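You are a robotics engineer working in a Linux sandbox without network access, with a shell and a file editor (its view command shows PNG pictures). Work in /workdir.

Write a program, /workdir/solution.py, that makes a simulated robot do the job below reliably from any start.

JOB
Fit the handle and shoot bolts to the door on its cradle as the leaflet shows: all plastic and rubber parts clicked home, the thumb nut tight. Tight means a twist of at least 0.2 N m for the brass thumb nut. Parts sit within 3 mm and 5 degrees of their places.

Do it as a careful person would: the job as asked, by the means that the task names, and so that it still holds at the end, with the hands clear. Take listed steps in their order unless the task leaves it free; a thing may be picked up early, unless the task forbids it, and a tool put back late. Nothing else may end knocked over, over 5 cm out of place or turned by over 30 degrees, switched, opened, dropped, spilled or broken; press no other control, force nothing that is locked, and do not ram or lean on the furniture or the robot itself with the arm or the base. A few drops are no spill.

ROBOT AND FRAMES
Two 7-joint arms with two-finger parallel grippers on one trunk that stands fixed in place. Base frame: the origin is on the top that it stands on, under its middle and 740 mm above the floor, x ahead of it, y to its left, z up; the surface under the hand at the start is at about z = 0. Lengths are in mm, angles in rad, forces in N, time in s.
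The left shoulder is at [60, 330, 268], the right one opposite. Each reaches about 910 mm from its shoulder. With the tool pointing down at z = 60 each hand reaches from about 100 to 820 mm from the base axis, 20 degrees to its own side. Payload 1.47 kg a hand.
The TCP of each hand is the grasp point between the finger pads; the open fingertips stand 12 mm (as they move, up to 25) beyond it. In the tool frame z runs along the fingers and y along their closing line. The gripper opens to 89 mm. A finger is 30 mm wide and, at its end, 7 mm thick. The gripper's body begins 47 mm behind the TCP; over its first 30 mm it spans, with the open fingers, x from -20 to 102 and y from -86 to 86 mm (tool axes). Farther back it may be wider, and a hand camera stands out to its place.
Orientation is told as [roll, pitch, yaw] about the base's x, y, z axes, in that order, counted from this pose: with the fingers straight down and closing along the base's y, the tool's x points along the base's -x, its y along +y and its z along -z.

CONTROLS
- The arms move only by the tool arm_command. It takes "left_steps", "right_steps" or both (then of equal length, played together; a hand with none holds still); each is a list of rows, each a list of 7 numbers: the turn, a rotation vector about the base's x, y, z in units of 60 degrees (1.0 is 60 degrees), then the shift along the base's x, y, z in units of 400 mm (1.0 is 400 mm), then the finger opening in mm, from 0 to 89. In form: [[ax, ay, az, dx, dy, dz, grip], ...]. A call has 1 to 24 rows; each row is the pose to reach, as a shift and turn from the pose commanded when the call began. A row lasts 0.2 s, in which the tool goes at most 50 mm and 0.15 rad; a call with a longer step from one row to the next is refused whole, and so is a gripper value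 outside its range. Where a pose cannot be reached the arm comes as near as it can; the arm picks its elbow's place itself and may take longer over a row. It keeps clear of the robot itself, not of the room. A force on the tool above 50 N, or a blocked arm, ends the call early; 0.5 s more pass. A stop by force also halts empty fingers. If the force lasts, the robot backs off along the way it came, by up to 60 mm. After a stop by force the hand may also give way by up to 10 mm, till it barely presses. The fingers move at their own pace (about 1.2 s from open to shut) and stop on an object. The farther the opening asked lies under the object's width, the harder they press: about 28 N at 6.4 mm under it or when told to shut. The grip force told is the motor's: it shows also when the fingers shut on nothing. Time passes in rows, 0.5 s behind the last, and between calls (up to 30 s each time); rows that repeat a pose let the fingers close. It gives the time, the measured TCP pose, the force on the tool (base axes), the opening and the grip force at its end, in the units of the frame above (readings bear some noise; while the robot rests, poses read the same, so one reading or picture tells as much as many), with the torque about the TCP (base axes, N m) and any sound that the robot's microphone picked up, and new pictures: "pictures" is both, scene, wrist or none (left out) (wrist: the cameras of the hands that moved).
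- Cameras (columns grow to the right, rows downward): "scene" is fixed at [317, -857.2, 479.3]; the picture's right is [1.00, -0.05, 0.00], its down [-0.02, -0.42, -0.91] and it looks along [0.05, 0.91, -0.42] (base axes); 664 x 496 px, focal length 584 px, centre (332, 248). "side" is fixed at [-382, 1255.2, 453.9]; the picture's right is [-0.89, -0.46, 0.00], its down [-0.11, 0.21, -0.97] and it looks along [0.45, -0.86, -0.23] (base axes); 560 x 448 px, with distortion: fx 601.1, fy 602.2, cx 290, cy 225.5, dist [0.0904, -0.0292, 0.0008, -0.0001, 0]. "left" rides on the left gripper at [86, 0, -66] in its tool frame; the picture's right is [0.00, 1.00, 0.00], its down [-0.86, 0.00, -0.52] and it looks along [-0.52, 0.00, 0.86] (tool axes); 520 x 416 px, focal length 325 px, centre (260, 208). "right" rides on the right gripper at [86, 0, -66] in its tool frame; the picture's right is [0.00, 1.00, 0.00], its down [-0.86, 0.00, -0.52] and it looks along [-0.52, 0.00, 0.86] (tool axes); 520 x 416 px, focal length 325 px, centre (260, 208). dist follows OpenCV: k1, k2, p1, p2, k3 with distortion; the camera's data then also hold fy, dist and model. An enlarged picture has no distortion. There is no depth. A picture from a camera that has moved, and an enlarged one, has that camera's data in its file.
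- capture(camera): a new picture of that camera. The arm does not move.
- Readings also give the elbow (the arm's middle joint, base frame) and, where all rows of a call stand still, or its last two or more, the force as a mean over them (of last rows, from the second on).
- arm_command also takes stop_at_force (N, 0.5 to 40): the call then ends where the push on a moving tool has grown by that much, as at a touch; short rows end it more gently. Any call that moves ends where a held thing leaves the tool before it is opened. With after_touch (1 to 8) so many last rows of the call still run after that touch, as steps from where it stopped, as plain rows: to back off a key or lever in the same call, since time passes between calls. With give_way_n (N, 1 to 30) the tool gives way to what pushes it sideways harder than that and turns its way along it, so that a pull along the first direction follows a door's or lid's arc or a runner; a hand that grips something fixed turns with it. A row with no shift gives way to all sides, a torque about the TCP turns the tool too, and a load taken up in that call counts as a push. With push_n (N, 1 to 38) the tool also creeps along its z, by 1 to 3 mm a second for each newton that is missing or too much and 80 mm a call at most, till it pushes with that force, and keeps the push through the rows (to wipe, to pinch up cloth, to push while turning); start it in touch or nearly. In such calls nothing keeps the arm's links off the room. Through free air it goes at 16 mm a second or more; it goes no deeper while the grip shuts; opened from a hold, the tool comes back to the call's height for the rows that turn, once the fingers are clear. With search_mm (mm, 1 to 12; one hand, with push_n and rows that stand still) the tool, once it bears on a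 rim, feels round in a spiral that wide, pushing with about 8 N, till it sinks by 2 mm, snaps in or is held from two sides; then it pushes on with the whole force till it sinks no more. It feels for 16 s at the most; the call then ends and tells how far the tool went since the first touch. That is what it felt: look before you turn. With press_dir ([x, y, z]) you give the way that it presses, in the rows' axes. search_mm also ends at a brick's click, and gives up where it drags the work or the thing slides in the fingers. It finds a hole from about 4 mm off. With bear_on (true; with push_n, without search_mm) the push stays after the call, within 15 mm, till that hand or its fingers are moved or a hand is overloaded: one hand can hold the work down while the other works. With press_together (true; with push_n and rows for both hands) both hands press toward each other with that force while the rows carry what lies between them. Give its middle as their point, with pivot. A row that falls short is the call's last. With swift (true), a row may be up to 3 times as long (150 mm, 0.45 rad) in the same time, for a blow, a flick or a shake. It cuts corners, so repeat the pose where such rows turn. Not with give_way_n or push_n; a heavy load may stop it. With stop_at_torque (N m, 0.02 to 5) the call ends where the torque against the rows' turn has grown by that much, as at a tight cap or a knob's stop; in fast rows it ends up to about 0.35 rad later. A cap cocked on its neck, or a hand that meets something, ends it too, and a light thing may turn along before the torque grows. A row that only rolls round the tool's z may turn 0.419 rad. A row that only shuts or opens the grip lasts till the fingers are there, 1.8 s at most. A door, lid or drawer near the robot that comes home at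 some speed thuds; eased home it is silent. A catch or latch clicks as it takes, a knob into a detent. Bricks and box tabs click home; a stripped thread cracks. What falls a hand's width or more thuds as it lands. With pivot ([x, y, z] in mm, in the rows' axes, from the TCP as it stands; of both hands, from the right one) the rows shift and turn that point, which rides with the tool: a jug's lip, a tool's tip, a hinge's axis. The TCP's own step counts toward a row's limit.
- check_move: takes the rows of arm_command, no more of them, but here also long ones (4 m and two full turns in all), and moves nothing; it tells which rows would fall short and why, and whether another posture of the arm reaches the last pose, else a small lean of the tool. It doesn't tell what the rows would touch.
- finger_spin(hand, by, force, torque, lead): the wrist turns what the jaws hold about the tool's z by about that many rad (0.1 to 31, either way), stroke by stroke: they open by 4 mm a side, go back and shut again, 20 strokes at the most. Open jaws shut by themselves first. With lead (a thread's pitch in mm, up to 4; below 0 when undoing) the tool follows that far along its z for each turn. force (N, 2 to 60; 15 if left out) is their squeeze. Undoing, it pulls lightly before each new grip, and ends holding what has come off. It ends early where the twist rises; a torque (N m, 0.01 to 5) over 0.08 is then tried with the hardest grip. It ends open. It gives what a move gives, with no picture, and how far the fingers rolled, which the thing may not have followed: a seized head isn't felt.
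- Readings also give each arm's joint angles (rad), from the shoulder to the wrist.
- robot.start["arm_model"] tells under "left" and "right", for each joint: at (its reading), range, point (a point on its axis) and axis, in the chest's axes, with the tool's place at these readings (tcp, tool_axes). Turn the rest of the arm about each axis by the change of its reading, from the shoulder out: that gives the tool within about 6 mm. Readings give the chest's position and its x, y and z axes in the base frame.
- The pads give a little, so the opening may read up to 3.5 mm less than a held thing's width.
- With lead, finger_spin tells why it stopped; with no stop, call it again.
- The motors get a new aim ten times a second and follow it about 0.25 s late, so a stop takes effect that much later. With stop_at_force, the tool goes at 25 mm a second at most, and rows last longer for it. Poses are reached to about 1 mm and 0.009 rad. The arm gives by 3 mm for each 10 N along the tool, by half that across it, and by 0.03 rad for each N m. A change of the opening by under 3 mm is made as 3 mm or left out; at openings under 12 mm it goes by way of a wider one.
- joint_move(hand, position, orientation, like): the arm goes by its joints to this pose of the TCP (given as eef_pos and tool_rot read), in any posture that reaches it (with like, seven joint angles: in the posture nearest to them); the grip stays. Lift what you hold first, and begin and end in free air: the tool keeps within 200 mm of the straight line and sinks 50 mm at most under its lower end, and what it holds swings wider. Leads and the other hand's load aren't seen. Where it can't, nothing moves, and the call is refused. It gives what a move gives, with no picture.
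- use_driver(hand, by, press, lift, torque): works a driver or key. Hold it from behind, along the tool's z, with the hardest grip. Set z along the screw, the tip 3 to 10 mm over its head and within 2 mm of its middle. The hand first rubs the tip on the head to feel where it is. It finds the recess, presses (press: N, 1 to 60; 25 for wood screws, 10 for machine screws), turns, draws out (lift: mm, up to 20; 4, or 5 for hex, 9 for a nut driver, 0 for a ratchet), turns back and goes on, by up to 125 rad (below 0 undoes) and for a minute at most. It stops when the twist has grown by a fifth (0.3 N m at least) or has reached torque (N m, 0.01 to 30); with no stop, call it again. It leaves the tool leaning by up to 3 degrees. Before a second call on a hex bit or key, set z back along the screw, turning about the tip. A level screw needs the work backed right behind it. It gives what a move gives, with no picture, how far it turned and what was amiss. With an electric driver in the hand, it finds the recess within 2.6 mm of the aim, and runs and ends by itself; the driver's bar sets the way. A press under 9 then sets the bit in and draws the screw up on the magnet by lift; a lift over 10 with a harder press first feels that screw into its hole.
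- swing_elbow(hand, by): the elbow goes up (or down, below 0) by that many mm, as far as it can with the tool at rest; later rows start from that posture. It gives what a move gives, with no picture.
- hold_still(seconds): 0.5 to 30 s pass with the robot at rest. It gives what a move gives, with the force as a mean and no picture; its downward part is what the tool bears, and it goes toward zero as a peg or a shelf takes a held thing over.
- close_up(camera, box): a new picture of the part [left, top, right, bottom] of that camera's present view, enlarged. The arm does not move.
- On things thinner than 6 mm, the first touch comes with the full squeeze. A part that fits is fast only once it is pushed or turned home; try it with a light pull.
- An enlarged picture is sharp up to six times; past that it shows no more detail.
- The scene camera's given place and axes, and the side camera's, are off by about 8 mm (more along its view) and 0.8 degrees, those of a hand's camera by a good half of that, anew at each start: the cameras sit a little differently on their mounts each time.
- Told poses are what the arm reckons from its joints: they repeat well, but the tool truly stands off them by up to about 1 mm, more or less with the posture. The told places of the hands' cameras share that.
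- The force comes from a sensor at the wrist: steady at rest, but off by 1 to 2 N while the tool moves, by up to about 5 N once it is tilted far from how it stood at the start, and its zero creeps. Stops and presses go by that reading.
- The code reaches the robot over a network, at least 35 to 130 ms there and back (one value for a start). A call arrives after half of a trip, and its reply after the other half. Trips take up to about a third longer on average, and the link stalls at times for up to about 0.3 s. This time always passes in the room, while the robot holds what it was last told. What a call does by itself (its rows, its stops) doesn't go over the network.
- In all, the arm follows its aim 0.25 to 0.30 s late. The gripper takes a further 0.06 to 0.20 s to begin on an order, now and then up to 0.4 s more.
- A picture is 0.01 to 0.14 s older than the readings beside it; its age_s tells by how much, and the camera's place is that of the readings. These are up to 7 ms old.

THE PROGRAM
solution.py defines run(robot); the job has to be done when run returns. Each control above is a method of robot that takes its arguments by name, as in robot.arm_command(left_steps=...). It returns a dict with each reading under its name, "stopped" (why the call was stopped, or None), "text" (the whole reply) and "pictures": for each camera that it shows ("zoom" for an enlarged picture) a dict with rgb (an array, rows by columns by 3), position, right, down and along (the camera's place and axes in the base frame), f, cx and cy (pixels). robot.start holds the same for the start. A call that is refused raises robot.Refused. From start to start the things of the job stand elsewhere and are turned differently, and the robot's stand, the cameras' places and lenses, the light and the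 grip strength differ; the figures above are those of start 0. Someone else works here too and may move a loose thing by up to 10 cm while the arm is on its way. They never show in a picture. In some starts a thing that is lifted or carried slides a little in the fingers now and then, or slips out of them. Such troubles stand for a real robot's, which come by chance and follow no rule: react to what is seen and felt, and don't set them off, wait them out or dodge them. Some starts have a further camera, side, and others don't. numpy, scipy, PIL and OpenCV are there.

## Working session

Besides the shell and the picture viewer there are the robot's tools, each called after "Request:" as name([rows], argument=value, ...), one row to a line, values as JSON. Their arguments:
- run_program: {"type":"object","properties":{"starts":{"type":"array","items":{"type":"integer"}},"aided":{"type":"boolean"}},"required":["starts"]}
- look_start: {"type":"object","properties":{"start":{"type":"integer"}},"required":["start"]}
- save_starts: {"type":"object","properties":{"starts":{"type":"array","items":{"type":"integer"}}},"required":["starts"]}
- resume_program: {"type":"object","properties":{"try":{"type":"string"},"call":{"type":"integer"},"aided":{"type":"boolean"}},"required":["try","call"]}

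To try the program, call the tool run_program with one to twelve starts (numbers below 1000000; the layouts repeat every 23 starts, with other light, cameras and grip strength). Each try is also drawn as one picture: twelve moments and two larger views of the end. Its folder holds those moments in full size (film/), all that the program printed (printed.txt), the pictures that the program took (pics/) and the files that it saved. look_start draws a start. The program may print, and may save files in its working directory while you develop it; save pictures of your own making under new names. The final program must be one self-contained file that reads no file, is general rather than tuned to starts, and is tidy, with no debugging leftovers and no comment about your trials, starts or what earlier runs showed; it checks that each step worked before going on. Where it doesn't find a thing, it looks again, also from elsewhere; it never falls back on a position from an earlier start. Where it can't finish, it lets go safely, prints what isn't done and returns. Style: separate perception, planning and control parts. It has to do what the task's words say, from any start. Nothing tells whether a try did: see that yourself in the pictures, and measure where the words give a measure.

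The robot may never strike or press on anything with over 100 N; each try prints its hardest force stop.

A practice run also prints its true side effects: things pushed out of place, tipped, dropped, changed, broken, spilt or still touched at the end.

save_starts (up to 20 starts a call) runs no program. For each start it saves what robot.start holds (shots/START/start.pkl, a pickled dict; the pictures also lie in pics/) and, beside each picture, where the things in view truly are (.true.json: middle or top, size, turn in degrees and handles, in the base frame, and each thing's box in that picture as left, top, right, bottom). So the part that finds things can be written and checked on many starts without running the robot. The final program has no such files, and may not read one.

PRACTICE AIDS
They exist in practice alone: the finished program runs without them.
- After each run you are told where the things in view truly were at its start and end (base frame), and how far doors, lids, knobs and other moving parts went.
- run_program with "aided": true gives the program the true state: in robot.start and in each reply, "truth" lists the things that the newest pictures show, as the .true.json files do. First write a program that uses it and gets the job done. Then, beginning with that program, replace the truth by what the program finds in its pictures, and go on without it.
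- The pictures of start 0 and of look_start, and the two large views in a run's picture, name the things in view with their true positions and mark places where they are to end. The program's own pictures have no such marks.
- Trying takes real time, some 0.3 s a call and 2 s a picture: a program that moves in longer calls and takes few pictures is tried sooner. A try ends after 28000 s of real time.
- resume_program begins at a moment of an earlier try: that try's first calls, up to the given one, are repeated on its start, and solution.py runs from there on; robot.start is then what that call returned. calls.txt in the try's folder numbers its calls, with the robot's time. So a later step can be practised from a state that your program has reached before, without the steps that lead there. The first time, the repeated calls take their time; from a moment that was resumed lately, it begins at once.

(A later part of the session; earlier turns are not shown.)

```bash
cd /workdir && cat src/45_planner.py
```

```text
class Relief:
    """The height of the things over a stretch of the bench, with the things swollen by three margins."""

    def __init__(self, solids, low, high, cell, margins):
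        self.low, self.cell = np.array(low, float), cell
        heights = np.zeros(np.ceil((high - self.low) / cell).astype(int), np.float32)
        for planes, corners in solids.bodies:
            first = np.maximum((corners.min(axis=0)[:2] - margins[0] - self.low) // cell, 0).astype(int)
            last = np.minimum((corners.max(axis=0)[:2] + margins[0] - self.low) // cell + 2, heights.shape).astype(int)
            if np.all(last > first):
                x, y = np.mgrid[first[0]:last[0], first[1]:last[1]] * cell + self.low[:, None, None]
                patch = heights[first[0]:last[0], first[1]:last[1]]
                np.maximum(patch, body_top(planes, x, y, margins[0]), out=patch)
        sizes = [2 * round((margin - margins[0]) / cell) + 1 for margin in margins]
        self.heights = np.dstack([cv2.dilate(heights, cv2.getStructuringElement(cv2.MORPH_ELLIPSE, (size, size)))
                                  for size in sizes])

    def room(self, points):
        """For each row of points, how far the lowest stays above the things, at each margin."""
        points = points.astype(np.float32)
        rows, columns = ((points[..., k] - np.float32(self.low[k])) / np.float32(self.cell) for k in (0, 1))
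        heights = cv2.remap(self.heights, columns, rows, cv2.INTER_NEAREST)
        return np.stack([(points[..., 2] - heights[..., k]).min(axis=1) for k in range(3)], axis=1)

    def room_at(self, tools, probes):
        """The same for probe points that ride with each of some tool poses."""
        probes = np.c_[probes, np.ones(len(probes))].T.astype(np.float32)
        batches = np.array_split(np.asarray(tools, np.float32)[:, :3], len(tools) // 300 + 1)
        return np.vstack([self.room((batch.reshape(-1, 4) @ probes).reshape(len(batch), 3, -1).swapaxes(1, 2))
                          for batch in batches])


@functools.lru_cache(None)
def probes_of(gap, sweep):
    """Probe points on the fingers, and on the rest of the hand."""
    boxes = finger_boxes(gap, sweep)
    return box_probes(boxes[:8], 3.4), box_probes(boxes[8:] + HAND_BOXES, 15.0)


Holds = namedtuple("Holds", "poses widths costs leaders")
Holds.__doc__ = "Tool poses in a part's frame; leaders names for each a hold that is turned the same way."
Berth = namedtuple("Berth", "pose release care anchor perch", defaults=[0.0])
Berth.__doc__ = """A place for a part: how far above it the fingers may let go, the cost of a leaning tool,
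the thing with the hole or pin that takes the part, if any, and how high the part rests till it is made fast."""
Options = namedtuple("Options", "keys tools parts joints costs")
Options.__doc__ = "The holds that work at a berth; a key numbers the hand and the hold."
Grip = namedtuple("Grip", "hand tool part width opening room berth")
Grip.__doc__ = "Poses of the tool and of the part, the part's width, the opening and the room under the fingers."


HEADROOM = 55.0  # how far above its work a hand comes and goes
TILTS = np.radians([a + b for a in range(0, 360, 90) for b in (0, 10, 18, 25, 35, 45, 55, 65, 72, 80)])


@functools.lru_cache(None)
def holds_of(kind):
    """All the ways in which the pads can cover enough of a pinch of this kind of part."""
    body = np.vstack([kind.shape.points, kind.shape.solids.corners])
    offsets = np.array([(across, 0, depth) for across in range(-12, 13, 2) for depth in range(-4, 9)])
    poses, widths, costs, leaders = [], [], [], []
    for pinch in kind.pinches:
        side, tip = np.cross(Z, pinch.axis), fingertip(pinch.width)
        face = np.array([a * pinch.half_length * side + b * pinch.half_height * Z
                         for a in np.linspace(-1, 1, 9) for b in np.linspace(-1, 1, 13)])
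        for tilt, flip in itertools.product(TILTS, (1, -1) if kind.folds == 1 else (1,)):
            z = -np.cos(tilt) * Z - np.sin(tilt) * side
            R = np.c_[np.cross(flip * pinch.axis, z), flip * pinch.axis, z]
            pads, rest = (points @ R - offsets[:, None] for points in (face, body - pinch.middle))
            # the pads end a little short of the fingertips
            share = ((np.abs(pads[..., 0]) < 14.5) * np.clip(-pads[..., 2] / 2.5 - 0.3, 0, 1)).mean(axis=1)
            in_way = (np.abs(rest[..., 1]) > pinch.width / 2 + 0.3) & (np.abs(rest[..., 0]) < 17) & (rest[..., 2] < 1)
            good = np.flatnonzero((share > 0.2) & ~(in_way | (rest[..., 2] < -55)).any(axis=1))
            if len(good):
                leaders += [len(poses) + len(good) // 2] * len(good)
            for k in good:
                poses.append(pose(R, pinch.middle + R @ (offsets[k] - tip * Z)))
                hidden = max(-inverse(poses[-1])[0, 3] - 25, 0)  # the seat should lie on the camera's side
                widths.append(pinch.width)
                costs.append(4 * (1 - share[k]) ** 2 + 0.04 * abs(offsets[k, 0]) + 0.04 * abs(offsets[k, 2] - 4)
                             + 0.3 * hidden)
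    return Holds(*map(np.array, (poses, widths, costs, leaders)))


def tool_down(position, yaw, pitch=0.0):
    return pose(turn(yaw * Z) @ turn(pitch * Y) @ TOOL_DOWN, position)


class Planner:
    """Plans for the bench as it is known now, leaving out the things that are being worked on."""

    REGRIP = 4.0  # the cost of setting a part down on its way

    def __init__(self, bench, hands, without=(), failed=()):
        self.bench, self.hands, self.failed = bench, hands, failed
        self.solids = bench.solids(without)
        self.coarse = Relief(self.solids, (-200, -1300), (950, 1300), 4.0, (6, 12, 22))
        self._fine = {}

    def fine(self, point):
        key = tuple(np.round(point[:2] / 20))
        if key not in self._fine:
            self._fine[key] = Relief(self.solids, 20 * np.array(key) - 90, 20 * np.array(key) + 90, 0.5, (0.7, 2, 4.5))
        return self._fine[key]

    def postures(self, hand, tools):
        """Joint angles for tool poses, with a cost that is infinite where the arm can't go or rise from."""
        joints, room = hand.kinematics.solve(tools)
        if (room > 0).any():
            raised = at(z=HEADROOM) @ tools[room > 0]
            room[room > 0] = np.minimum(room[room > 0], hand.kinematics.solve(raised)[1] + 0.02)
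        clear = self.coarse.room(hand.kinematics.forearm(joints))[:, 0] > 0
        across = hand.kinematics.passing(joints, self.hands[1 - hand.side].kinematics.shoulder)
        cost = 8 * np.maximum(0.3 - room, 0) + np.maximum(380 - across, 0) / 50 + 0.5 * hand.parked
        for failed_hand, tool in self.failed:
            alike = (np.linalg.norm(tools[:, :3, 3] - tool[:3, 3], axis=1) < 70) & (failed_hand is hand)
            cost += 5.0 * (alike & ((tools[:, :3, :3] * tool[:3, :3]).sum(axis=(1, 2)) > 2.75))
        return joints, np.where((room > 0.04) & clear & (across > 205), cost, np.inf)

    def crowding(self, tools, width, sweep):
        """The cost of how near the hand comes to other things at each pose; infinite where it would touch."""
        fingers, body = probes_of(width, sweep)
        room = self.fine(np.median(tools[:, :3, 3], axis=0)).room_at(tools, fingers)
        costs = 1.2 * np.maximum(1.5 - room[:, 0], 0) + (room[:, 1:] < 0.3) @ (2.0, 0.7)
        costs[room[:, 0] < 0.3] = np.inf
        free = np.isfinite(costs)
        if free.any():
            room = self.coarse.room_at(tools[free], body)
            costs[free] += np.where(room[:, 0] > 3, (room[:, 1:] < (6, 12)) @ (1.5, 0.4), np.inf)
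        return costs

    def options(self, kind, holds, berth, placing):
        """The holds that work for picking a part from a berth, or for placing it there."""
        parts = np.array([berth.pose @ face @ twin for face in kind.faces for twin in kind.twins])
        parts[:, 2, 3] += placing * berth.release
        leaders, group = np.unique(holds.leaders, return_inverse=True)
        led = parts[:, None] @ holds.poses[leaders]
        lean, slope = np.arccos(np.clip(-led[..., 2, 2], -1, 1)), np.abs(led[..., 2, 1])
        usable = (lean < 1.16) & (slope < (0.12 if placing else 0.6))
        joints, reach = np.zeros((2, *usable.shape, 7)), np.full((2, *usable.shape), np.inf)
        for side, hand in enumerate(self.hands if usable.any() else ()):
            joints[side][usable], reach[side][usable] = self.postures(hand, led[usable])
        reach += (berth.care if placing else 1.5) * lean ** 2 + 6 * slope + 0.5 * np.maximum(-led[..., 2, 0], 0)
        reach += 0.3 * berth.release * (placing and berth.anchor is None)
        variant, hold = np.nonzero(np.isfinite(reach).any(axis=0)[:, group])
        tools, costs = parts[variant] @ holds.poses[hold], np.zeros(len(hold))
        for width in np.unique(holds.widths[hold]):
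            rows = holds.widths[hold] == width
            costs[rows] = self.crowding(tools[rows], width, 5 if placing else 7)
        costs = costs + reach[:, variant, group[hold]]
        side, row = np.nonzero(np.isfinite(costs))
        return Options(side * len(holds.poses) + hold[row], tools[row], parts[variant[row]],
                       joints[side, variant[row], group[hold[row]]], costs[side, row])

    def _grip(self, holds, options, row, berth, sweeps):
        side, hold = divmod(options.keys[row], len(holds.poses))
        tool, width = options.tools[row], holds.widths[hold]
        rooms = [self.fine(tool[:3, 3]).room_at([tool], probes_of(width, sweep)[0])[0] for sweep in sweeps]
        sweep = max([s for s, room in zip(sweeps, rooms) if room[1] > 0.3], default=sweeps[0])
        return Grip(self.hands[side], tool, options.parts[row], width, width + sweep, rooms[0][0], berth)

    def route(self, part, goals, stops=()):
        """The first pick and placement on the cheapest way of a part to one of the goals, by way of any stops.

        Gives its cost too, which is infinite where there is no way.
        """
        kind, holds, here = part.kind, holds_of(part.kind), Berth(part.pose, 0, 0, None)
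        styles = np.tile(holds.costs, 2)

        def cheapest(options):
            costs = np.full(len(styles), np.inf)
            np.minimum.at(costs, options.keys, options.costs)
            return costs

        pick = self.options(kind, holds, here, False)
        if not len(pick.keys):
            return np.inf, None, None
        berths = [*goals, *stops]
        places = [self.options(kind, holds, berth, True) for berth in berths]
        arrivals = np.array([cheapest(place) for place in places])
        departures = [cheapest(self.options(kind, holds, stop, False)) + styles + self.REGRIP for stop in stops]
        onward = np.r_[np.zeros(len(goals)), np.full(len(stops), np.inf)]
        for _ in range(3):
            remainder = (arrivals + onward[:, None]).min(axis=0)
            onward[len(goals):] = [(departure + remainder).min() for departure in departures]
        totals = arrivals + onward[:, None] + cheapest(pick) + styles
        best = (np.inf, None, None, None)
        for index, key in zip(*np.unravel_index(np.argsort(totals, axis=None)[:200], totals.shape)):
            if totals[index, key] >= best[0]:
                break
            place, hand = places[index], self.hands[key // len(holds.poses)]
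            first, second = np.flatnonzero(pick.keys == key), np.flatnonzero(place.keys == key)
            travel = (np.abs(pick.joints[first] - hand.joints).max(axis=1)[:, None]
                      + np.abs(pick.joints[first, None] - place.joints[second]).max(axis=2))
            costs = pick.costs[first, None] + place.costs[second] + 0.15 * travel + onward[index] + styles[key]
            a, b = np.unravel_index(costs.argmin(), costs.shape)
            best = min(best, (costs[a, b], index, first[a], second[b]), key=lambda choice: choice[0])
        cost, index, first, second = best
        if index is None:
            return np.inf, None, None
        return (cost, self._grip(holds, pick, first, here, (7, 11, 16)),
                self._grip(holds, places[index], second, berths[index], (5, 9)))

    def journey(self, part, goals=None):
        """The route to the goals, with as few stops tried as will do; without goals, to a free spot."""
        if goals is None:
            route = self.route(part, self.spots(part))
            return route if route[0] < 12 else self.route(part, self.spots(part) + self.spots(part, part.pose))
        stops = self.stands(part.kind)
        route = self.route(part, goals, stops)
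        for limit, rest in ((17, None), (28, part.pose)):
            if route[0] > limit:
                stops = stops + self.spots(part, rest)
                route = self.route(part, goals, stops)
        return route

    def placement(self, hand, kind, held, width, berths):
        """The best way to place a part as the hand now holds it, or None."""
        holds = Holds(np.array([inverse(held)]), np.array([width]), np.zeros(1), np.zeros(1, int))
        choices = []
        for berth in berths:
            options = self.options(kind, holds, berth, True)
            costs = options.costs + 0.3 * np.abs(options.joints - hand.joints).max(axis=1, initial=0)
            choices += [(costs[row], options, row, berth) for row in np.flatnonzero(options.keys == hand.side)]
        if not choices:
            return None
        return self._grip(holds, *min(choices, key=lambda choice: choice[0])[1:], (5, 9))

    def stands(self, kind):
        """The free places on the kit board where a part can stand upright."""
        places = {GUIDE: GUIDE_STANDS, BUFFER: BUFFER_STANDS}.get(kind, []) if self.bench.board else []
        poses = [self.bench.board.pose @ at(x, y, BOARD_TOP) for x, y in places]
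        free = [T for T in poses if self.coarse.room_at([T], kind.shape.points * (1, 1, 0))[0, 1] > -1]
        return [Berth(T, 4.0, 2.0, self.bench.board) for T in free]

    def spots(self, part, rest=None, releases=(1.0, 6.0)):
        """Berths on free stretches of the bench, near a part and where both arms reach.

        The part lies there in its usual way, or tilted as in a given pose.
        """
        kind, near = part.kind, part.middle
        rest = kind.rests[0] if rest is None else kind.grounded(rest[:3, :3])
        heights = self.coarse.heights[..., 0]
        rows, columns = np.mgrid[:heights.shape[0]:3, :heights.shape[1]:3].reshape(2, -1)
        points = np.c_[self.coarse.low + self.coarse.cell * np.c_[rows, columns], heights[rows, columns]]
        offsets = points[:, 1] - self.bench.cradle.pose[1, 3]
        inside = (points[:, 0] > 110) & (points[:, 0] < 620) & (offsets > -510) & (offsets < 400)
        free = np.full(len(points), -kind.radius)
        for level in (0, BOARD_TOP):
            bare = (np.abs(heights - level) < 0.5).astype(np.uint8)
            free += cv2.distanceTransform(bare, cv2.DIST_L2, 5)[rows, columns] * self.coarse.cell
        points, free = points[inside & (free > 12)], free[inside & (free > 12)]
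        if not len(points):
            return []
        reaches = np.array([np.linalg.norm((points - hand.kinematics.shoulder)[:, :2], axis=1) for hand in self.hands])
        strain = np.maximum(np.abs(reaches - 430) - 130, 0) / 25
        costs = np.maximum(70 - free, 0) / 8 + 2 * (points[:, 2] > 0) + np.linalg.norm(points - near, axis=1) / 300
        chosen = {int(np.argmin(costs + share)) for share in (strain.min(axis=0), strain.max(axis=0))}
        return [Berth(shifted(T, points[k]), release, 1.5, None)
                for k in chosen for release in releases for T in kind.spun(rest, PI / 3)]

    def placement_aside(self, hand, part, held, width):
        """The same on a free stretch of the bench: lying in its usual way if it can, else as it is held."""
        for rest in (None, tool_down((0, 0, 0), 0) @ held, hand.pose @ held):
            grip = self.placement(hand, part.kind, held, width, self.spots(part, rest, (1, 5, 10, 18)))
            if grip:
                return grip
        return None

    def shove(self, part):
        """The best hand, first pose and shift for pushing a part with shut fingers to where it lies more freely."""
        middle, corners = part.middle, apply(part.pose, part.shape.solids.corners)
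        low, high = corners[:, 2].min(), corners[:, 2].max()
        span = part.kind.radius + 170
        around, crowded = (Relief(solids, middle[:2] - span, middle[:2] + span, 1.0, (0.7, 2, 4.5))
                           for solids in (self.solids, self.solids + part.solids))
        core = np.c_[middle[:2] + 0.6 * (corners - middle)[:, :2], np.full(len(corners), low + 2.5)]
        fingers, body = probes_of(0.0, 0.0)
        lengths, choices = np.arange(0, 131, 10), []
        for heading in np.arange(24) * PI / 12:
            ahead = turn(heading * Z) @ X
            paths = core + lengths[:, None, None] * ahead
            free = np.cumprod(around.room(paths)[:, 0] > 0).astype(bool)
            gaps = np.array([min(self.solids.clearance(path + 3 * Z).min(), 45) for path in paths])
            gains = np.where(free, gaps - gaps[0] - 0.06 * lengths, -np.inf)
            if gains.max() < 3:
                continue
            shift, tools, costs = lengths[gains.argmax()] * ahead, [], []
            for yaw, lean, aside, z in itertools.product(range(4), (0, 0.35, -0.35, 0.7, -0.7), (0, -7, 7),
                                                         (low + 2, (low + high) / 2)):
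                tool = tool_down(middle + aside * np.cross(Z, ahead), heading + yaw * PI / 2, lean)
                tool = shifted(tool, (z - apply(tool, fingers)[:, 2].min()) * Z - fingertip(0) * tool[:3, 2] * (1, 1, 0))
                front = (apply(tool, fingers[fingers[:, 2] > fingertip(0) - 20]) @ ahead).max()
                tools.append(shifted(tool, ((corners @ ahead).min() - front - 3) * ahead))
                costs.append(3 * lean ** 2 + 0.2 * abs(aside) + (yaw % 2 == 0) + 0.2 * (z - low) - 0.3 * gains.max())
            tools, costs = np.array(tools), np.array(costs)
            for share in np.linspace(0, 1, 6):
                moved_on = pose(position=share * shift) @ tools
                room = (around if share else crowded).room_at(moved_on, fingers)
                clear = (room[:, 0] > 0.3) & (self.coarse.room_at(moved_on, body)[:, 0] > 3)
                costs += np.where(clear, 0.5 * (room[:, 1] < 0.3), np.inf)
            for hand in self.hands if np.isfinite(costs).any() else ():
                rows = np.flatnonzero(np.isfinite(costs))
                totals = costs[rows] + sum(self.postures(hand, pose(position=end) @ tools[rows])[1] for end in (0, shift))
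                choices.append((totals.min(), hand, tools[rows[totals.argmin()]], shift))
        cost, *choice = min(choices, key=lambda choice: choice[0], default=[np.inf])
        return choice if np.isfinite(cost) else None

    def touch(self, point, gap, sweep, leans):
        """The best hand and pose for bringing the fingertips, at a gap, down on a point; or None."""
        tools, costs = [], []
        for yaw, lean in itertools.product(np.arange(24) * PI / 12, leans):
            for across in [12 * np.sign(lean)] if lean else (0, -4, 4) if len(leans) > 1 else (0,):
                tools.append(tool_down(point, yaw, lean) @ at(across, 0, -fingertip(gap)))
                costs.append(30 * lean ** 2 + 0.1 * abs(across))
        tools = np.array(tools)
        return self._best(self.hands, tools, costs + self.crowding(tools, gap, sweep))

    def _best(self, hands, tools, costs):
        choices = []
        for hand in hands:
            joints, reach = self.postures(hand, tools)
            totals = costs + reach + 0.3 * np.abs(joints - hand.joints).max(axis=1)
            choices.append((totals.min(), hand, tools[totals.argmin()]))
        cost, hand, tool = min(choices, key=lambda choice: choice[0])
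        return (hand, tool) if np.isfinite(cost) else None

    def viewpoint(self, hands, point, reach, pitch, radius=0.0, unlike=(), heading=None):
        """The best hand and pose for seeing a point from so far off, from another side than some views."""
        targets = point + radius * np.array([X, -X, Y, -Y, 0 * Z]) + 3 * Z
        others = self.solids.near(point, reach)
        tools, costs = [], []
        for yaw, lean, scale in itertools.product(np.arange(24) * PI / 12, (0.55, 0.25, -0.05, -0.35), (1, 1.3)):
            camera = tool_down((0, 0, 0), yaw, lean) @ hands[0].mount
            eye = point - scale * reach * camera[:3, 2]
            tools.append(tool_down(eye - camera[:3, 3], yaw, lean))
            alike = sum(max(0.6 - angle(eye - point, view.eye - point), 0) for view in unlike)
            hidden = others.hide(targets, eye).mean() if radius else 0
            astray = 0 if heading is None else abs(wrap(yaw - heading))
            costs.append(3 * abs(lean - pitch) + 5 * (scale - 1) + 12 * alike + 6 * hidden + 1.2 * astray)
        tools = np.array(tools)
        room = self.coarse.room_at(tools, self._outline(89.0))[:, 2]
        return self._best(hands, tools, np.where(room > 25, costs, np.inf))

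    def parking(self, hand):
        """A pose out of the other arm's way."""
        tools = np.array([tool_down((210, 2 * hand.kinematics.shoulder[1], 330), yaw) for yaw in np.arange(24) * PI / 12])
        return self._best([hand], tools, 0.0)[1]

    @staticmethod
    def _outline(gap):
        return box_probes(finger_boxes(gap) + HAND_BOXES, 25.0)

    def way(self, hand, target, load=None):
        """A free way to a pose: straight moves out, joint angles across, and straight moves in."""
        probes = np.vstack([self._outline(hand.gap)] + ([] if load is None else [load]))

        def gates(T):
            """Poses to swing from or to: their cost, the corner on the way, the pose, its joints and the room."""
            outward = (T[:3, 3] - hand.kinematics.shoulder) * (1, 1, 0)
            sideways = (0 * X, 110 * X, unit(outward) * np.clip(400 - np.linalg.norm(outward), -180, 120))
            legs = [[shifted(T, lift * Z + share * step) for share in np.linspace(0, 1, 8)]
                    for lift in (0, 30, 65, 110, 170, 250) for step in sideways]
            joints, reach = hand.kinematics.solve([leg[k] for leg in legs for k in (0, -1)])
            rooms = [self.coarse.room_at(leg, probes)[:, 0].min() + 10 if distance(leg[0], leg[-1]) else np.inf
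                     for leg in legs]
            return [(distance(T, leg[0]) + 1.5 * distance(leg[0], leg[-1]), leg[0], leg[-1], q, room)
                    for leg, q, r, room in zip(legs, joints[1::2], np.minimum(reach[::2], reach[1::2]), rooms)
                    if r > 0 or distance(T, leg[-1]) < 1]

        choices = []
        outs = [gate if gate[0] else (*gate[:3], hand.joints, gate[4]) for gate in gates(hand.pose)]
        for out, into in sorted(itertools.product(outs, gates(target)), key=lambda pair: pair[0][0] + pair[1][0]):
            joints = np.linspace(out[3], into[3], int(np.abs(into[3] - out[3]).max() / 0.06) + 2)
            swing = self.coarse.room_at(hand.kinematics.chain(joints)[0], probes)[:, 1:].mean(axis=1).min()
            least = min(out[4], into[4], swing, self.coarse.room(hand.kinematics.forearm(joints))[:, 0].min() + 18)
            choices.append((least, (out[1:3], joints, (into[2], into[1], target))))
            if least >= 18:
                break
        least, way = max(choices, key=lambda choice: choice[0])
        return way if least > 10 else None

    def door_grips(self, door, seat):
        """Tool poses in the door's frame for carrying it by opposite places of its wall, one for each hand."""
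        places = [((x, 179.15), 0.0, abs(x) / 30) for x in (0, -25, 25)]
        places += [((x, y), PI / 2, 1.0) for x in (-64.15, 64.15) for y in (140, 120)]
        choices = []
        for (x, y), yaw, cost in places:
            grips = {}
            for hand, side in zip(self.hands, (1, -1)):
                turns = list(itertools.product((0, PI), np.radians(range(-30, 31, 10))))
                holds = np.array([tool_down((side * x, side * y, 5 + 14 * abs(np.sin(lean))), yaw + flip, lean)
                                  @ at(z=-fingertip(2)) for flip, lean in turns])
                costs = 6 * np.square(turns)[:, 1] + sum(self.crowding(T @ holds, 2.0, 16) for T in (door, seat))
                (first, a), (second, b), (_, c) = (self.postures(hand, T @ holds)
                                                   for T in (door, seat, shifted(door, 110 * Z)))
                costs += a + b + c + np.where(np.abs(first - second).max(axis=1) < 2.5, 0, np.inf)
                grips[hand], cost = holds[costs.argmin()], cost + costs.min()
            choices.append((cost, grips))
        cost, grips = min(choices, key=lambda choice: choice[0])
        return grips if np.isfinite(cost) else None
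```

Request:
run_program(starts=[0,4])

```text
start 0: the program ran to its end; ended at 1657 s after 936 calls; force stops 0; side effects: none; picture: runs/025_start0/film.png
truly, at the start (base frame, mm): door handle middle [325.0, 511.0, 43.0], turned 21.0 degrees; loft door panel middle [448.0, 110.0, 13.0], turned -90.0 degrees; bolt crank middle [226.0, 416.0, 8.0], turned -103.0 degrees; shoot bolt middle [394.0, 435.0, 19.0], turned 0.0 degrees; shoot bolt middle [394.0, 389.0, 19.0], turned 0.0 degrees; spindle washer middle [394.0, -122.0, 23.0], turned -90.0 degrees; spindle bush middle [458.0, -162.0, 7.0], turned 166.0 degrees; push-on clip middle [297.0, -106.0, 20.0], turned 164.0 degrees; door buffer middle [116.0, 16.0, 8.0], turned 140.0 degrees; push-on clip middle [294.0, -357.0, 6.0], turned -27.0 degrees; door buffer middle [616.0, -235.0, 8.0], turned 57.0 degrees; bolt guide middle [224.0, -319.0, 7.0], turned -156.0 degrees; bolt guide middle [81.0, -98.0, 7.0], turned -98.0 degrees; bolt guide middle [424.0, -320.0, 7.0], turned -133.0 degrees; bolt guide middle [382.0, -269.0, 7.0], turned -118.0 degrees; brass thumb nut middle [457.0, -234.0, 7.0], turned 94.0 degrees
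truly, at the end (base frame, mm): door handle middle [260.0, 93.0, 55.0], turned -90.0 degrees; loft door panel middle [279.0, 124.0, 65.0], turned -90.0 degrees; bolt crank middle [260.0, 125.0, 74.0], turned -91.0 degrees; shoot bolt middle [241.0, 220.0, 72.0], turned 90.0 degrees; shoot bolt middle [281.0, 30.0, 72.0], turned -90.0 degrees; spindle washer middle [260.0, 124.0, 83.0], turned -153.0 degrees; spindle bush middle [261.0, 124.0, 60.0], turned 97.0 degrees; push-on clip middle [280.0, 124.0, 80.0], turned -128.0 degrees; door buffer middle [322.0, 274.0, 69.0], turned -162.0 degrees; push-on clip middle [240.0, 125.0, 80.0], turned 12.0 degrees; door buffer middle [321.0, -26.0, 69.0], turned 173.0 degrees; bolt guide middle [280.0, -16.0, 73.0], turned -90.0 degrees; bolt guide middle [241.0, 194.0, 73.0], turned -90.0 degrees; bolt guide middle [241.0, 264.0, 73.0], turned -90.0 degrees; bolt guide middle [280.0, 54.0, 73.0], turned -90.0 degrees; brass thumb nut middle [260.0, 125.0, 91.0], turned 76.0 degrees

END calls 936 sim 1656.5 real 2141 cpu 141

start 4: the program ran to its end; ended at 94 s after 67 calls; force stops 0; side effects: none; picture: runs/025_start4/film.png
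truly, at the start (base frame, mm): door handle middle [465.0, -91.0, 43.0], turned -101.0 degrees; loft door panel middle [446.0, -357.0, 13.0], turned -88.0 degrees; bolt crank middle [132.0, -224.0, 8.0], turned -165.0 degrees; shoot bolt middle [310.0, -28.0, 19.0], turned 6.0 degrees; shoot bolt middle [315.0, -73.0, 19.0], turned 6.0 degrees; spindle washer middle [410.0, -636.0, 23.0], turned -90.0 degrees; spindle bush middle [525.0, -764.0, 7.0], turned -118.0 degrees; push-on clip middle [162.0, -697.0, 6.0], turned 87.0 degrees; door buffer middle [100.0, -764.0, 8.0], turned 108.0 degrees; push-on clip middle [484.0, -601.0, 6.0], turned -141.0 degrees; door buffer middle [357.0, -589.0, 8.0], turned -173.0 degrees; bolt guide middle [334.0, -826.0, 7.0], turned -52.0 degrees; bolt guide middle [414.0, -596.0, 7.0], turned 65.0 degrees; bolt guide middle [79.0, -598.0, 7.0], turned -136.0 degrees; bolt guide middle [20.0, -491.0, 7.0], turned -101.0 degrees; brass thumb nut middle [291.0, -521.0, 19.0], turned 145.0 degrees
truly, at the end (base frame, mm): door handle middle [465.0, -91.0, 43.0], turned -101.0 degrees; loft door panel middle [446.0, -357.0, 13.0], turned -88.0 degrees; bolt crank middle [132.0, -224.0, 8.0], turned -165.0 degrees; shoot bolt middle [310.0, -28.0, 19.0], turned 6.0 degrees; shoot bolt middle [315.0, -73.0, 19.0], turned 6.0 degrees; spindle washer middle [410.0, -636.0, 23.0], turned -90.0 degrees; spindle bush middle [525.0, -764.0, 7.0], turned -118.0 degrees; push-on clip middle [162.0, -697.0, 6.0], turned 87.0 degrees; door buffer middle [100.0, -764.0, 8.0], turned 108.0 degrees; push-on clip middle [484.0, -601.0, 6.0], turned -141.0 degrees; door buffer middle [357.0, -589.0, 8.0], turned -173.0 degrees; bolt guide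 middle [334.0, -826.0, 7.0], turned -52.0 degrees; bolt guide middle [414.0, -596.0, 7.0], turned 65.0 degrees; bolt guide middle [79.0, -598.0, 7.0], turned -136.0 degrees; bolt guide middle [20.0, -491.0, 7.0], turned -101.0 degrees; brass thumb nut middle [291.0, -521.0, 19.0], turned 145.0 degrees

END calls 67 sim 93.8 real 86 cpu 5
```

```bash
cd /workdir && cat runs/025_start0/printed.txt | head -60; echo ------; cat runs/025_start4/printed.txt; python dev/v.py 25 4 0 100 1 | tail -60; ls runs/025_start4 runs/025_start4/* | head -60
```

```text
END calls 936 sim 1656.5 real 2141 cpu 141
------

END calls 67 sim 93.8 real 86 cpu 5
  > find_door Fit([448.2 -354.4 8.8 y1.6 t0.5] s0.65 n701) f001
19 == calibrate right [448.2 -354.4 8.8 y1.6 t0.5]
  > find_door Fit([444.9 -355.3 9.5 y1.5 t0.6] s0.67 n727) f002
  > find_door Fit([440.5 -357.6 10.0 y1.5 t0.7] s0.62 n726) f003
  > find_door Fit([439.9 -356.4 9.8 y1.5 t0.8] s0.62 n656) f004
  > find_door Fit([449.3 -349.4 -1.0 y0.8 t0.3] s0.31 n728) f005
  > find_door Fit([442.3 -352.8 10.2 y1.4 t0.8] s0.66 n623) f006
37   mount [ 0.7   0.14 -0.12] [-2.45 -0.59  8.82] [442.1 -356.1 0.0 y1.6 t0.0] spread 0.45
37   < calibrate [442.1 -356.1 0.0 y1.6 t0.0] 1.5s
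60 == calibrate left [442.1 -356.1 0.0 y1.6 t0.0]
  > find_door Fit([447.7 -357.2 -1.6 y1.8 t0.4] s0.78 n464) f007
  > find_door Fit([435.7 -359.5 -2.5 y1.7 t0.2] s0.82 n425) f008
  > find_door Fit([437.8 -364.2 -1.4 y1.5 t0.3] s0.60 n709) f009
#57 joint_move REFUSED it found no way there; nothing moved
#61 joint_move REFUSED it found no way there; nothing moved
#63 arm_command REFUSED row 1 steps farther than a row can; nothing moved
#64 joint_move REFUSED it found no way there; nothing moved
#66 arm_command REFUSED row 1 steps farther than a row can; nothing moved
93 no camera can be brought to see [ 389. -260.    0.]
94 the left hand did not get there: None
94 NOT DONE: look at the bench; put the handle into its nest; lay the door on the cradle; click the bush home; put the crank on the spindle; put a shoot bolt on its pin; put a shoot bolt on its pin; click a clip home; click a clip home; click a guide ho
runs/025_start4/calls.txt
runs/025_start4/f001_find_door.jpg
runs/025_start4/f002_find_door.jpg
runs/025_start4/f003_find_door.jpg
runs/025_start4/f004_find_door.jpg
runs/025_start4/f005_find_door.jpg
runs/025_start4/f006_find_door.jpg
runs/025_start4/f007_find_door.jpg
runs/025_start4/f008_find_door.jpg
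runs/025_start4/f009_find_door.jpg
runs/025_start4/film.png
runs/025_start4/log.pkl
runs/025_start4/out.txt
runs/025_start4/printed.txt
runs/025_start4/solution.py

runs/025_start4:
calls.txt
f001_find_door.jpg
f002_find_door.jpg
f003_find_door.jpg
f004_find_door.jpg
f005_find_door.jpg
f006_find_door.jpg
f007_find_door.jpg
f008_find_door.jpg
f009_find_door.jpg
film
film.png
log.pkl
out.txt
pics
printed.txt
solution.py

runs/025_start4/film:
00_0s.png
01_6s.png
02_19s.png
03_25s.png
04_32s.png
05_48s.png
06_54s.png
07_65s.png
08_71s.png
09_78s.png
10_90s.png
11_94s.png

runs/025_start4/pics:
000_left.json
000_left.png
000_right.json
000_right.png
000_scene.json
000_scene.png
000_side.json
000_side.png
009_zoom.json
009_zoom.png
```

View /workdir/runs/025_start0/film.png

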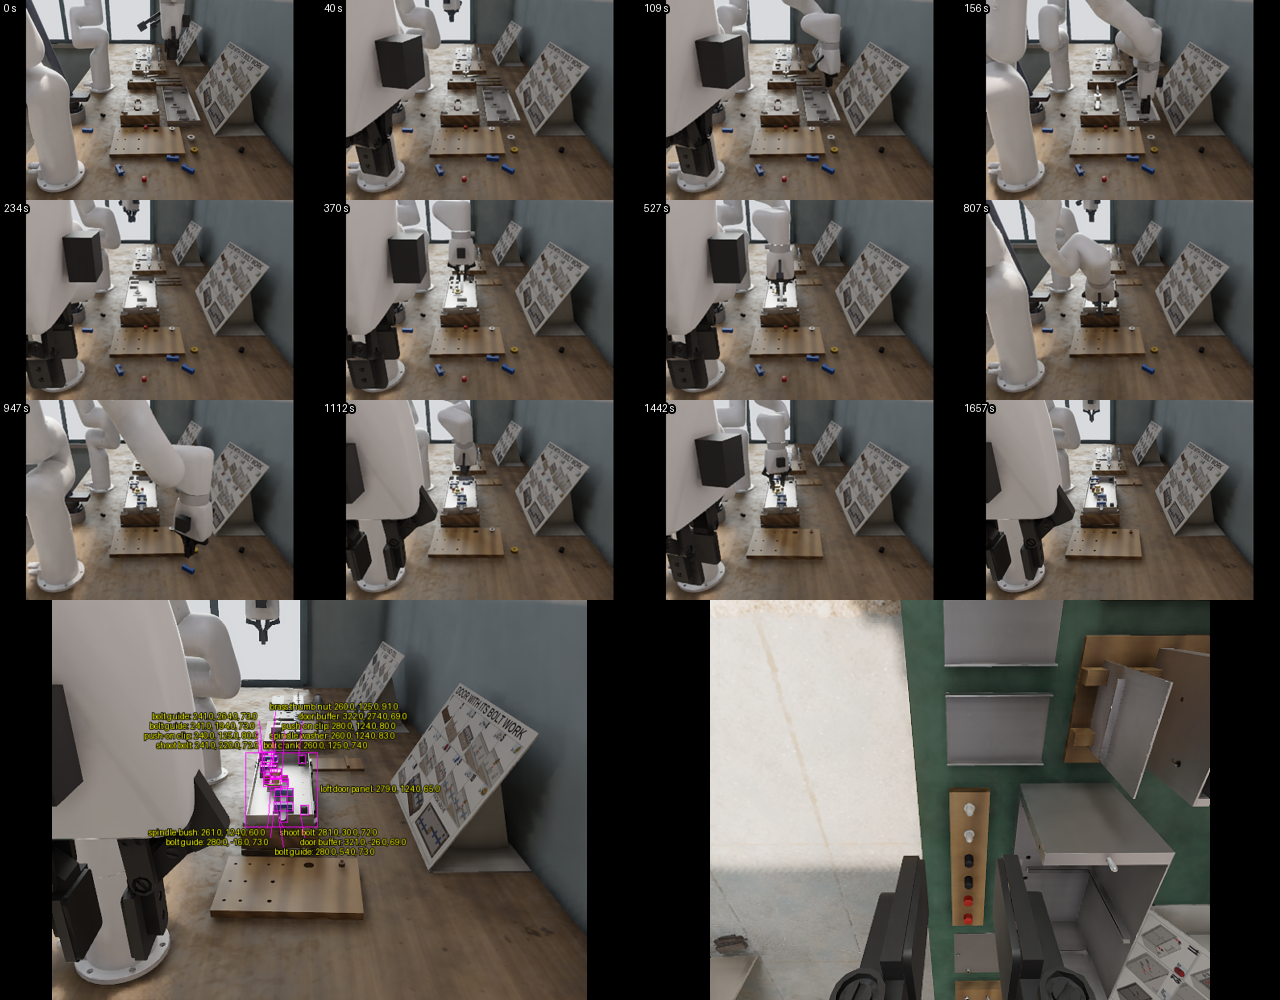

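```bash
cd /workdir && python dev/v.py 25 4 66 100 2 | cut -c1-260 | tail -40; grep -v '^#' runs/025_start0/out.txt | grep -v '^ *>' | grep -v '<' | cut -c1-150 | grep -v '==' | head -60
```

```text
#49 t68.1 joint  l 564.7,342.2,341.1 -0.021,0.286,2.454 F0.0,0.1,-0.1 g0.0/21
#50 t70.9 joint  l 388.7,-218.0,337.9 0.004,0.548,1.574 F0.0,0.1,0.1 g0.0/22
#51 t73.0 arm_c  l 386.0,-219.5,229.0 0.0,0.552,1.573 F0.2,-0.1,0.1 g0.0/22
  > find_door Fit([447.7 -357.2 -1.6 y1.8 t0.4] s0.78 n464) f007
#53 t78.1 joint  l 389.5,-165.7,212.1 0.002,-0.051,-1.571 F0.0,0.0,0.2 g0.0/21
  > find_door Fit([435.7 -359.5 -2.5 y1.7 t0.2] s0.82 n425) f008
#55 t84.8 joint  l 226.1,-96.8,236.2 0.002,-0.351,-0.787 F0.5,-0.2,0.2 g0.0/21
  > find_door Fit([437.8 -364.2 -1.4 y1.5 t0.3] s0.60 n709) f009
#57 joint_move REFUSED it found no way there; nothing moved
#58 t89.2 arm_c  l 289.7,-243.7,223.4 -0.021,-0.089,-0.085 F-0.1,0.2,0.5 g0.0/21  {'left hand out of reach, approached as far as the arm can': 'row 17 (row 17: the arm would meet the other arm; short by 3.0 mm and 0.017 rad)'}
#59 t90.0 arm_c  l 289.3,-243.7,223.5 -0.021,-0.089,-0.087 F-0.1,0.1,0.4 g0.0/21  {'left hand out of reach, approached as far as the arm can': 'row 1 (row 1: the arm would meet the other arm; short by 20.0 mm and 0.105 rad)'}
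#60 t90.9 arm_c  l 289.3,-243.7,223.4 -0.021,-0.089,-0.087 F0.0,0.2,0.5 g0.0/21  {'left hand out of reach, approached as far as the arm can': 'row 1 (row 1: the arm would meet the other arm; short by 20.0 mm and 0.105 rad)'}
#61 joint_move REFUSED it found no way there; nothing moved
#62 t91.8 arm_c  l 290.8,-244.4,223.7 -0.026,-0.082,-0.077 F0.1,-0.2,0.4 g0.0/21  {'left hand out of reach, approached as far as the arm can': 'row 1 (row 1: the arm would meet the other arm; short by 4.0 mm and 0.07 rad)'}
#63 arm_command REFUSED row 1 steps farther than a row can; nothing moved
#64 joint_move REFUSED it found no way there; nothing moved
#65 t92.9 arm_c  l 290.7,-244.4,223.8 -0.026,-0.082,-0.079 F-0.2,-0.1,0.6 g0.0/21  {'left hand out of reach, approached as far as the arm can': 'row 1 (row 1: the arm would meet the other arm; short by 4.0 mm and 0.07 rad)'}
#66 arm_command REFUSED row 1 steps farther than a row can; nothing moved
93 no camera can be brought to see [ 389. -260.    0.]
#67 t93.8 arm_c  l 290.7,-244.5,223.8 -0.026,-0.082,-0.079 F0.0,-0.1,0.5 g0.0/22  {'left hand out of reach, approached as far as the arm can': 'row 1 (row 1: the arm would meet the other arm; short by 32.0 mm and 0.0 rad)'}
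94 the left hand did not get there: None
94 NOT DONE: look at the bench; put the handle into its nest; lay the door on the cradle; click the bush home; put the crank on the spindle; put a shoot bolt on its pin; put a shoot bolt on its pin; click a clip home; click a clip home; click a guide ho
  mount [ 0.31 -0.23  0.56] [ 1.6  -4.43  6.98] [444.8 109.5 0.0 y0.1 t0.0] spread 1.91
  mount [ 0.31 -0.02  0.09] [  2.     2.25 -10.96] [445.1 108.9 0.0 y0.4 t0.0] spread 0.36
  scan 10.4s: shoot bolt 0.75 [394, 389, 19] t0; shoot bolt 0.75 [394, 435, 19] t0; crank 0.66 [225, 415, 8] t0; bolt guide 0.69 [221, -321, 7] t90; b
done: look at the bench
  scan 1.7s: shoot bolt 0.75 [394, 389, 19] t0; shoot bolt 0.75 [394, 435, 19] t0; crank 0.66 [225, 415, 8] t0; bolt guide 0.69 [221, -321, 7] t90; bo
no way was found to take the washer
  scan 0.2s: shoot bolt 0.75 [394, 389, 19] t0; shoot bolt 0.75 [394, 435, 19] t0; crank 0.66 [225, 415, 8] t0; bolt guide 0.69 [221, -321, 7] t90; bo
  seat shift [-0.16  0.77  0.  ]
  seat shift [ 0.9  -0.52  0.  ]
done: put the handle into its nest
  scan 2.0s: shoot bolt 0.75 [394, 389, 19] t0; shoot bolt 0.75 [394, 435, 19] t0; crank 0.66 [225, 415, 8] t0; bolt guide 0.69 [221, -321, 7] t90; bo
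done: lay the door on the cradle
  seat shift [-1.54  0.1   0.  ]
  seat shift [-0.35  1.26  0.  ]
done: click the bush home
  seat shift [-0.01  0.9   0.  ]
  seat shift [-0.34  0.38  0.  ]
done: put the crank on the spindle
  seat shift [1.01 1.29 0.  ]
  seat shift [1.69 0.87 0.  ]
done: put a shoot bolt on its pin
  scan 0.1s: bolt guide 0.69 [221, -321, 7] t90; bolt guide 0.71 [381, -271, 7] t90; bolt guide 0.57 [423, -322, 7] t90; bolt guide 0.60 [79, -98, 7] 
  seat shift [ 1.36 -0.08  0.  ]
  seat shift [1.74 0.29 0.  ]
  seat shift [ 1.79 -0.46  0.  ]
  seat shift [1.9  0.13 0.  ]
  seat shift [ 1.89 -0.12  0.  ]
  seat shift [1.73 0.44 0.  ]
  seat shift [1.53 0.34 0.  ]
  seat shift [1.47 0.33 0.  ]
  seat shift [0.6  0.19 0.  ]
  seat shift [1.1  0.45 0.  ]
  seat shift [1.45 0.22 0.  ]
  seat shift [1.61 0.65 0.  ]
  seat shift [1.38 0.71 0.  ]
  seat shift [1.06 0.4  0.  ]
done: put a shoot bolt on its pin
  seat shift [ 0.91 -0.25  0.  ]
  seat shift [1.34 0.4  0.  ]
done: click a clip home
  seat shift [0.87 1.16 0.  ]
  seat shift [1.09 0.68 0.  ]
done: click a clip home
  seat shift [-0.61  1.86  0.  ]
  seat shift [0.11 2.12 0.  ]
done: click a bolt guide home
  seat shift [-1.79  1.76  0.  ]
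  seat shift [-1.17  1.18  0.  ]
done: click a bolt guide home
  seat shift [-0.43  1.92  0.  ]
  seat shift [-0.43  1.08  0.  ]
  seat shift [-0.47  0.31  0.  ]
done: click a bolt guide home
  scan 0.2s: thumb nut 0.71 [456, -237, 6] t0; ?bush 0.18 [356, 522, 11] t53; ?bush 0.18 [335, 111, 25] t90; ?bush 0.21 [388, -62, 15] t90; ?bush 0.23
  scan 0.2s: thumb nut 0.71 [456, -237, 6] t0; ?bush 0.18 [356, 522, 11] t53; ?bush 0.18 [335, 111, 25] t90; ?bush 0.21 [388, -62, 15] t90; ?bush 0.23
  seat shift [0.6  2.07 0.  ]
the right hand did not get there: None
the right hand did not get there: None
  scan 0.2s: thumb nut 0.71 [456, -237, 6] t0; ?bush 0.18 [356, 522, 11] t53; ?bush 0.18 [335, 111, 25] t90; ?bush 0.21 [388, -62, 15] t90; ?bush 0.23
  seat shift [ 1.51 -0.44  0.  ]
```

```bash
cd /workdir && cat src/40_kinematics.py; cat dev/refused.py; cat dev/v.py
```

```text
# ======================================================================================
# Planning
# ======================================================================================

class Kinematics:
    """One arm's joints. Postures keep the elbow up: the third joint stays at zero."""

    SOLVED = [0, 1, 3, 4, 5, 6]

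    def __init__(self, model, chest):
        self.zero = np.array(model["at"])
        self.limits = np.array(model["range"])
        self.points = apply(chest, model["point"])
        self.axes = unit(np.array(model["axis"]) @ chest[:3, :3].T)
        self.tool = chest @ pose(Rotation.from_matrix(np.array(model["tool_axes"]).T).as_matrix(), model["tcp"])
        self.shoulder = self.points[0]

    def chain(self, joints):
        """Tool poses, and the points and axes of the joints, for rows of joint angles."""
        joints = np.atleast_2d(joints)
        R, p = np.tile(np.eye(3), (len(joints), 1, 1)), np.zeros((len(joints), 3))
        points, axes = [], []
        for point, axis, a in zip(self.points, self.axes, (joints - self.zero).T):
            points.append(R @ point + p)
            axes.append(R @ axis)
            K = np.cross(np.eye(3), axis)
            R = R @ (np.eye(3) + np.sin(a)[:, None, None] * K + (1 - np.cos(a))[:, None, None] * (K @ K))
            p = points[-1] - R @ point
        tools = np.tile(np.eye(4), (len(joints), 1, 1))
        tools[:, :3, :3], tools[:, :3, 3] = R @ self.tool[:3, :3], R @ self.tool[:3, 3] + p
        return tools, np.stack(points, axis=1), np.stack(axes, axis=1)

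    def solve(self, targets):
        """Joint angles for tool poses, and how far each posture keeps from the arm's limits.

        That room is in rad; it is below zero where the pose is out of reach.
        """
        targets = np.reshape(targets, (-1, 4, 4))
        joints = np.tile([0.0, 0.0, 0.0, 2.0, 0.0, 1.2, 0.0], (len(targets), 1))
        wrist = targets[:, :3, 3] - 247 * targets[:, :3, 2] - self.shoulder
        joints[:, 0] = np.arctan2(wrist[:, 1], wrist[:, 0]) * np.sign(self.axes[0, 2])
        tools, _, axes = self.chain(joints)
        twist = Rotation.from_matrix(targets[:, :3, :3] @ tools[:, :3, :3].transpose(0, 2, 1)).as_quat()
        joints[:, 6] = 2 * np.arctan2((twist[:, :3] * axes[:, 6]).sum(axis=1), twist[:, 3])
        for _ in range(16):
            tools, points, axes = self.chain(joints)
            error = np.c_[turn_vector(targets[:, :3, :3] @ tools[:, :3, :3].transpose(0, 2, 1)),
                          (targets[:, :3, 3] - tools[:, :3, 3]) / 300]
            if np.abs(error).max() < 1e-3:
                break
            J = np.concatenate([axes, np.cross(axes, tools[:, None, :3, 3] - points) / 300], axis=2)[:, self.SOLVED]
            step = np.linalg.solve(J @ J.transpose(0, 2, 1) + 1e-3 * np.eye(6), J @ error[..., None])[..., 0]
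            joints[:, self.SOLVED] += step / np.maximum(np.abs(step).max(axis=1, keepdims=True) / 0.5, 1)
        joints[:, [0, 4, 6]] = wrap(joints[:, [0, 4, 6]])
        room = np.minimum(joints - self.limits[:, 0], self.limits[:, 1] - joints) * (1, 1, 1, 2, 1, 1, 1)
        room = np.minimum.reduce([room.min(axis=1), joints[:, 5] - 0.15, joints[:, 3] - 0.6])
        return joints, np.where(np.abs(error).max(axis=1) < 3e-3, room, -1.0)

    def passing(self, joints, column):
        """How near the arm comes to an upright column, for rows of joint angles."""
        arm, column = (self.chain(joints)[1][:, 4] - self.shoulder)[:, :2], (column - self.shoulder)[:2]
        share = np.clip(arm @ column / np.square(arm).sum(axis=1), 0, 1)
        return np.linalg.norm(share[:, None] * arm - column, axis=1)

    def forearm(self, joints):
        """Points on the underside of the forearm and the wrist, for rows of joint angles."""
        points = self.chain(joints)[1]
        line = points[:, 4, None] + (points[:, 3] - points[:, 4])[:, None] * np.array([[0], [0.3], [0.6]])
        hull = np.array([(0, 0, -62), (60, 0, -30), (-60, 0, -30), (0, 60, -30), (0, -60, -30)])
        return (line[:, :, None] + hull).reshape(len(points), -1, 3)


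import sys; sys.path.insert(0,'/workdir/dev')
from lib import *
for d in sys.argv[1:]:
    run,start=map(int,d.split(':')); log=readlog(run,start); last=log[0][2]
    for i,(n,kw,r) in enumerate(log):
        if isinstance(r,str):
            h=kw.get('hand','left'); print(d,i,h[0],np.round(last[h+'_eef_pos']).tolist(),np.round(last[h+'_joint angles'],1).tolist(),'->',np.round(kw.get('position',0)).tolist(),np.round(kw.get('like',0),1).tolist(),r[:30])
        elif 'left_eef_pos' in r:
            for k,v in r.items():
                if 'out of reach' in k: print(d,i,'SHORT',k[:5],v[:90])
            last=r
"""v.py RUN START [from_t] [to_t] [level]: compact log. level 0: events only, 1: + fits, 2: all"""
import sys,re,glob
run,start=int(sys.argv[1]),sys.argv[2]
t0=float(sys.argv[3]) if len(sys.argv)>3 else 0; t1=float(sys.argv[4]) if len(sys.argv)>4 else 1e9
lv=int(sys.argv[5]) if len(sys.argv)>5 else 0
t=0
for l in open(glob.glob('/workdir/runs/%03d_start%s/out.txt'%(run,start))[0]):
    l=l.rstrip()
    m=re.match(r'#\d+ t([\d.]+)',l)
    if m: t=float(m.group(1))
    if not t0<=t<=t1: continue
    l=re.sub(r",? ?'stops so far': '[^']*'",'',l).replace(' {}','')
    l=re.sub(r",? ?'hardest press of[^']*': '[^']*'",'',l).replace(' {}','').replace("'stop_at_force'",'saf').replace("'press_dir': [0, 0, -1], ",'').replace('it sank and bears again, or is held from two sides','sank').replace('bolt guide','guide'); l=re.sub(r'<bound method.*','',l); l=re.sub(r'(f\d+)_\w+',r'\1',l)
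    if l.startswith('#'):
        odd='REFUSED' in l or 'heard' in l or re.search(r'g[\d.]+/\d+ +[a-zA-Z]{2}',l) and not re.search(r'STOP \d+ \(\w+ hand\): F *$',l)
        if lv>=2 or odd or lv==1 and ('STOP' in l or 'push_n' in l): print(l[:260])
    elif l.startswith('  >') or l.startswith('  seat'):
        if lv>=1: print(re.sub(r'^(  > \w+) \[.*?\] =',r'\1',l)[:200])
    elif l.startswith('  scan'):
        if lv>=1: print(l[:900].replace('bolt guide','guide').replace('shoot bolt','bolt').replace(', ',','))
    elif l.startswith('  < route') or l.startswith('  < journey') or l.startswith('  < placement'):
        print(re.sub(r' -> \[.*?\]','',l,count=1)[:230])
    elif l.startswith('==') or l.startswith('  <'):
        if re.match(r'== (pick|place|lower|seat_under)',l) or re.match(r'  < \w+ True',l) or l.startswith('  < seat_under') : continue
        if lv>=1 or l.startswith('  <') and 'touch' not in l or re.match('== (recover|make_room)',l): print('%.0f'%t,l[:120])
    elif l.strip(): print('%.0f'%t,l[:250])
```

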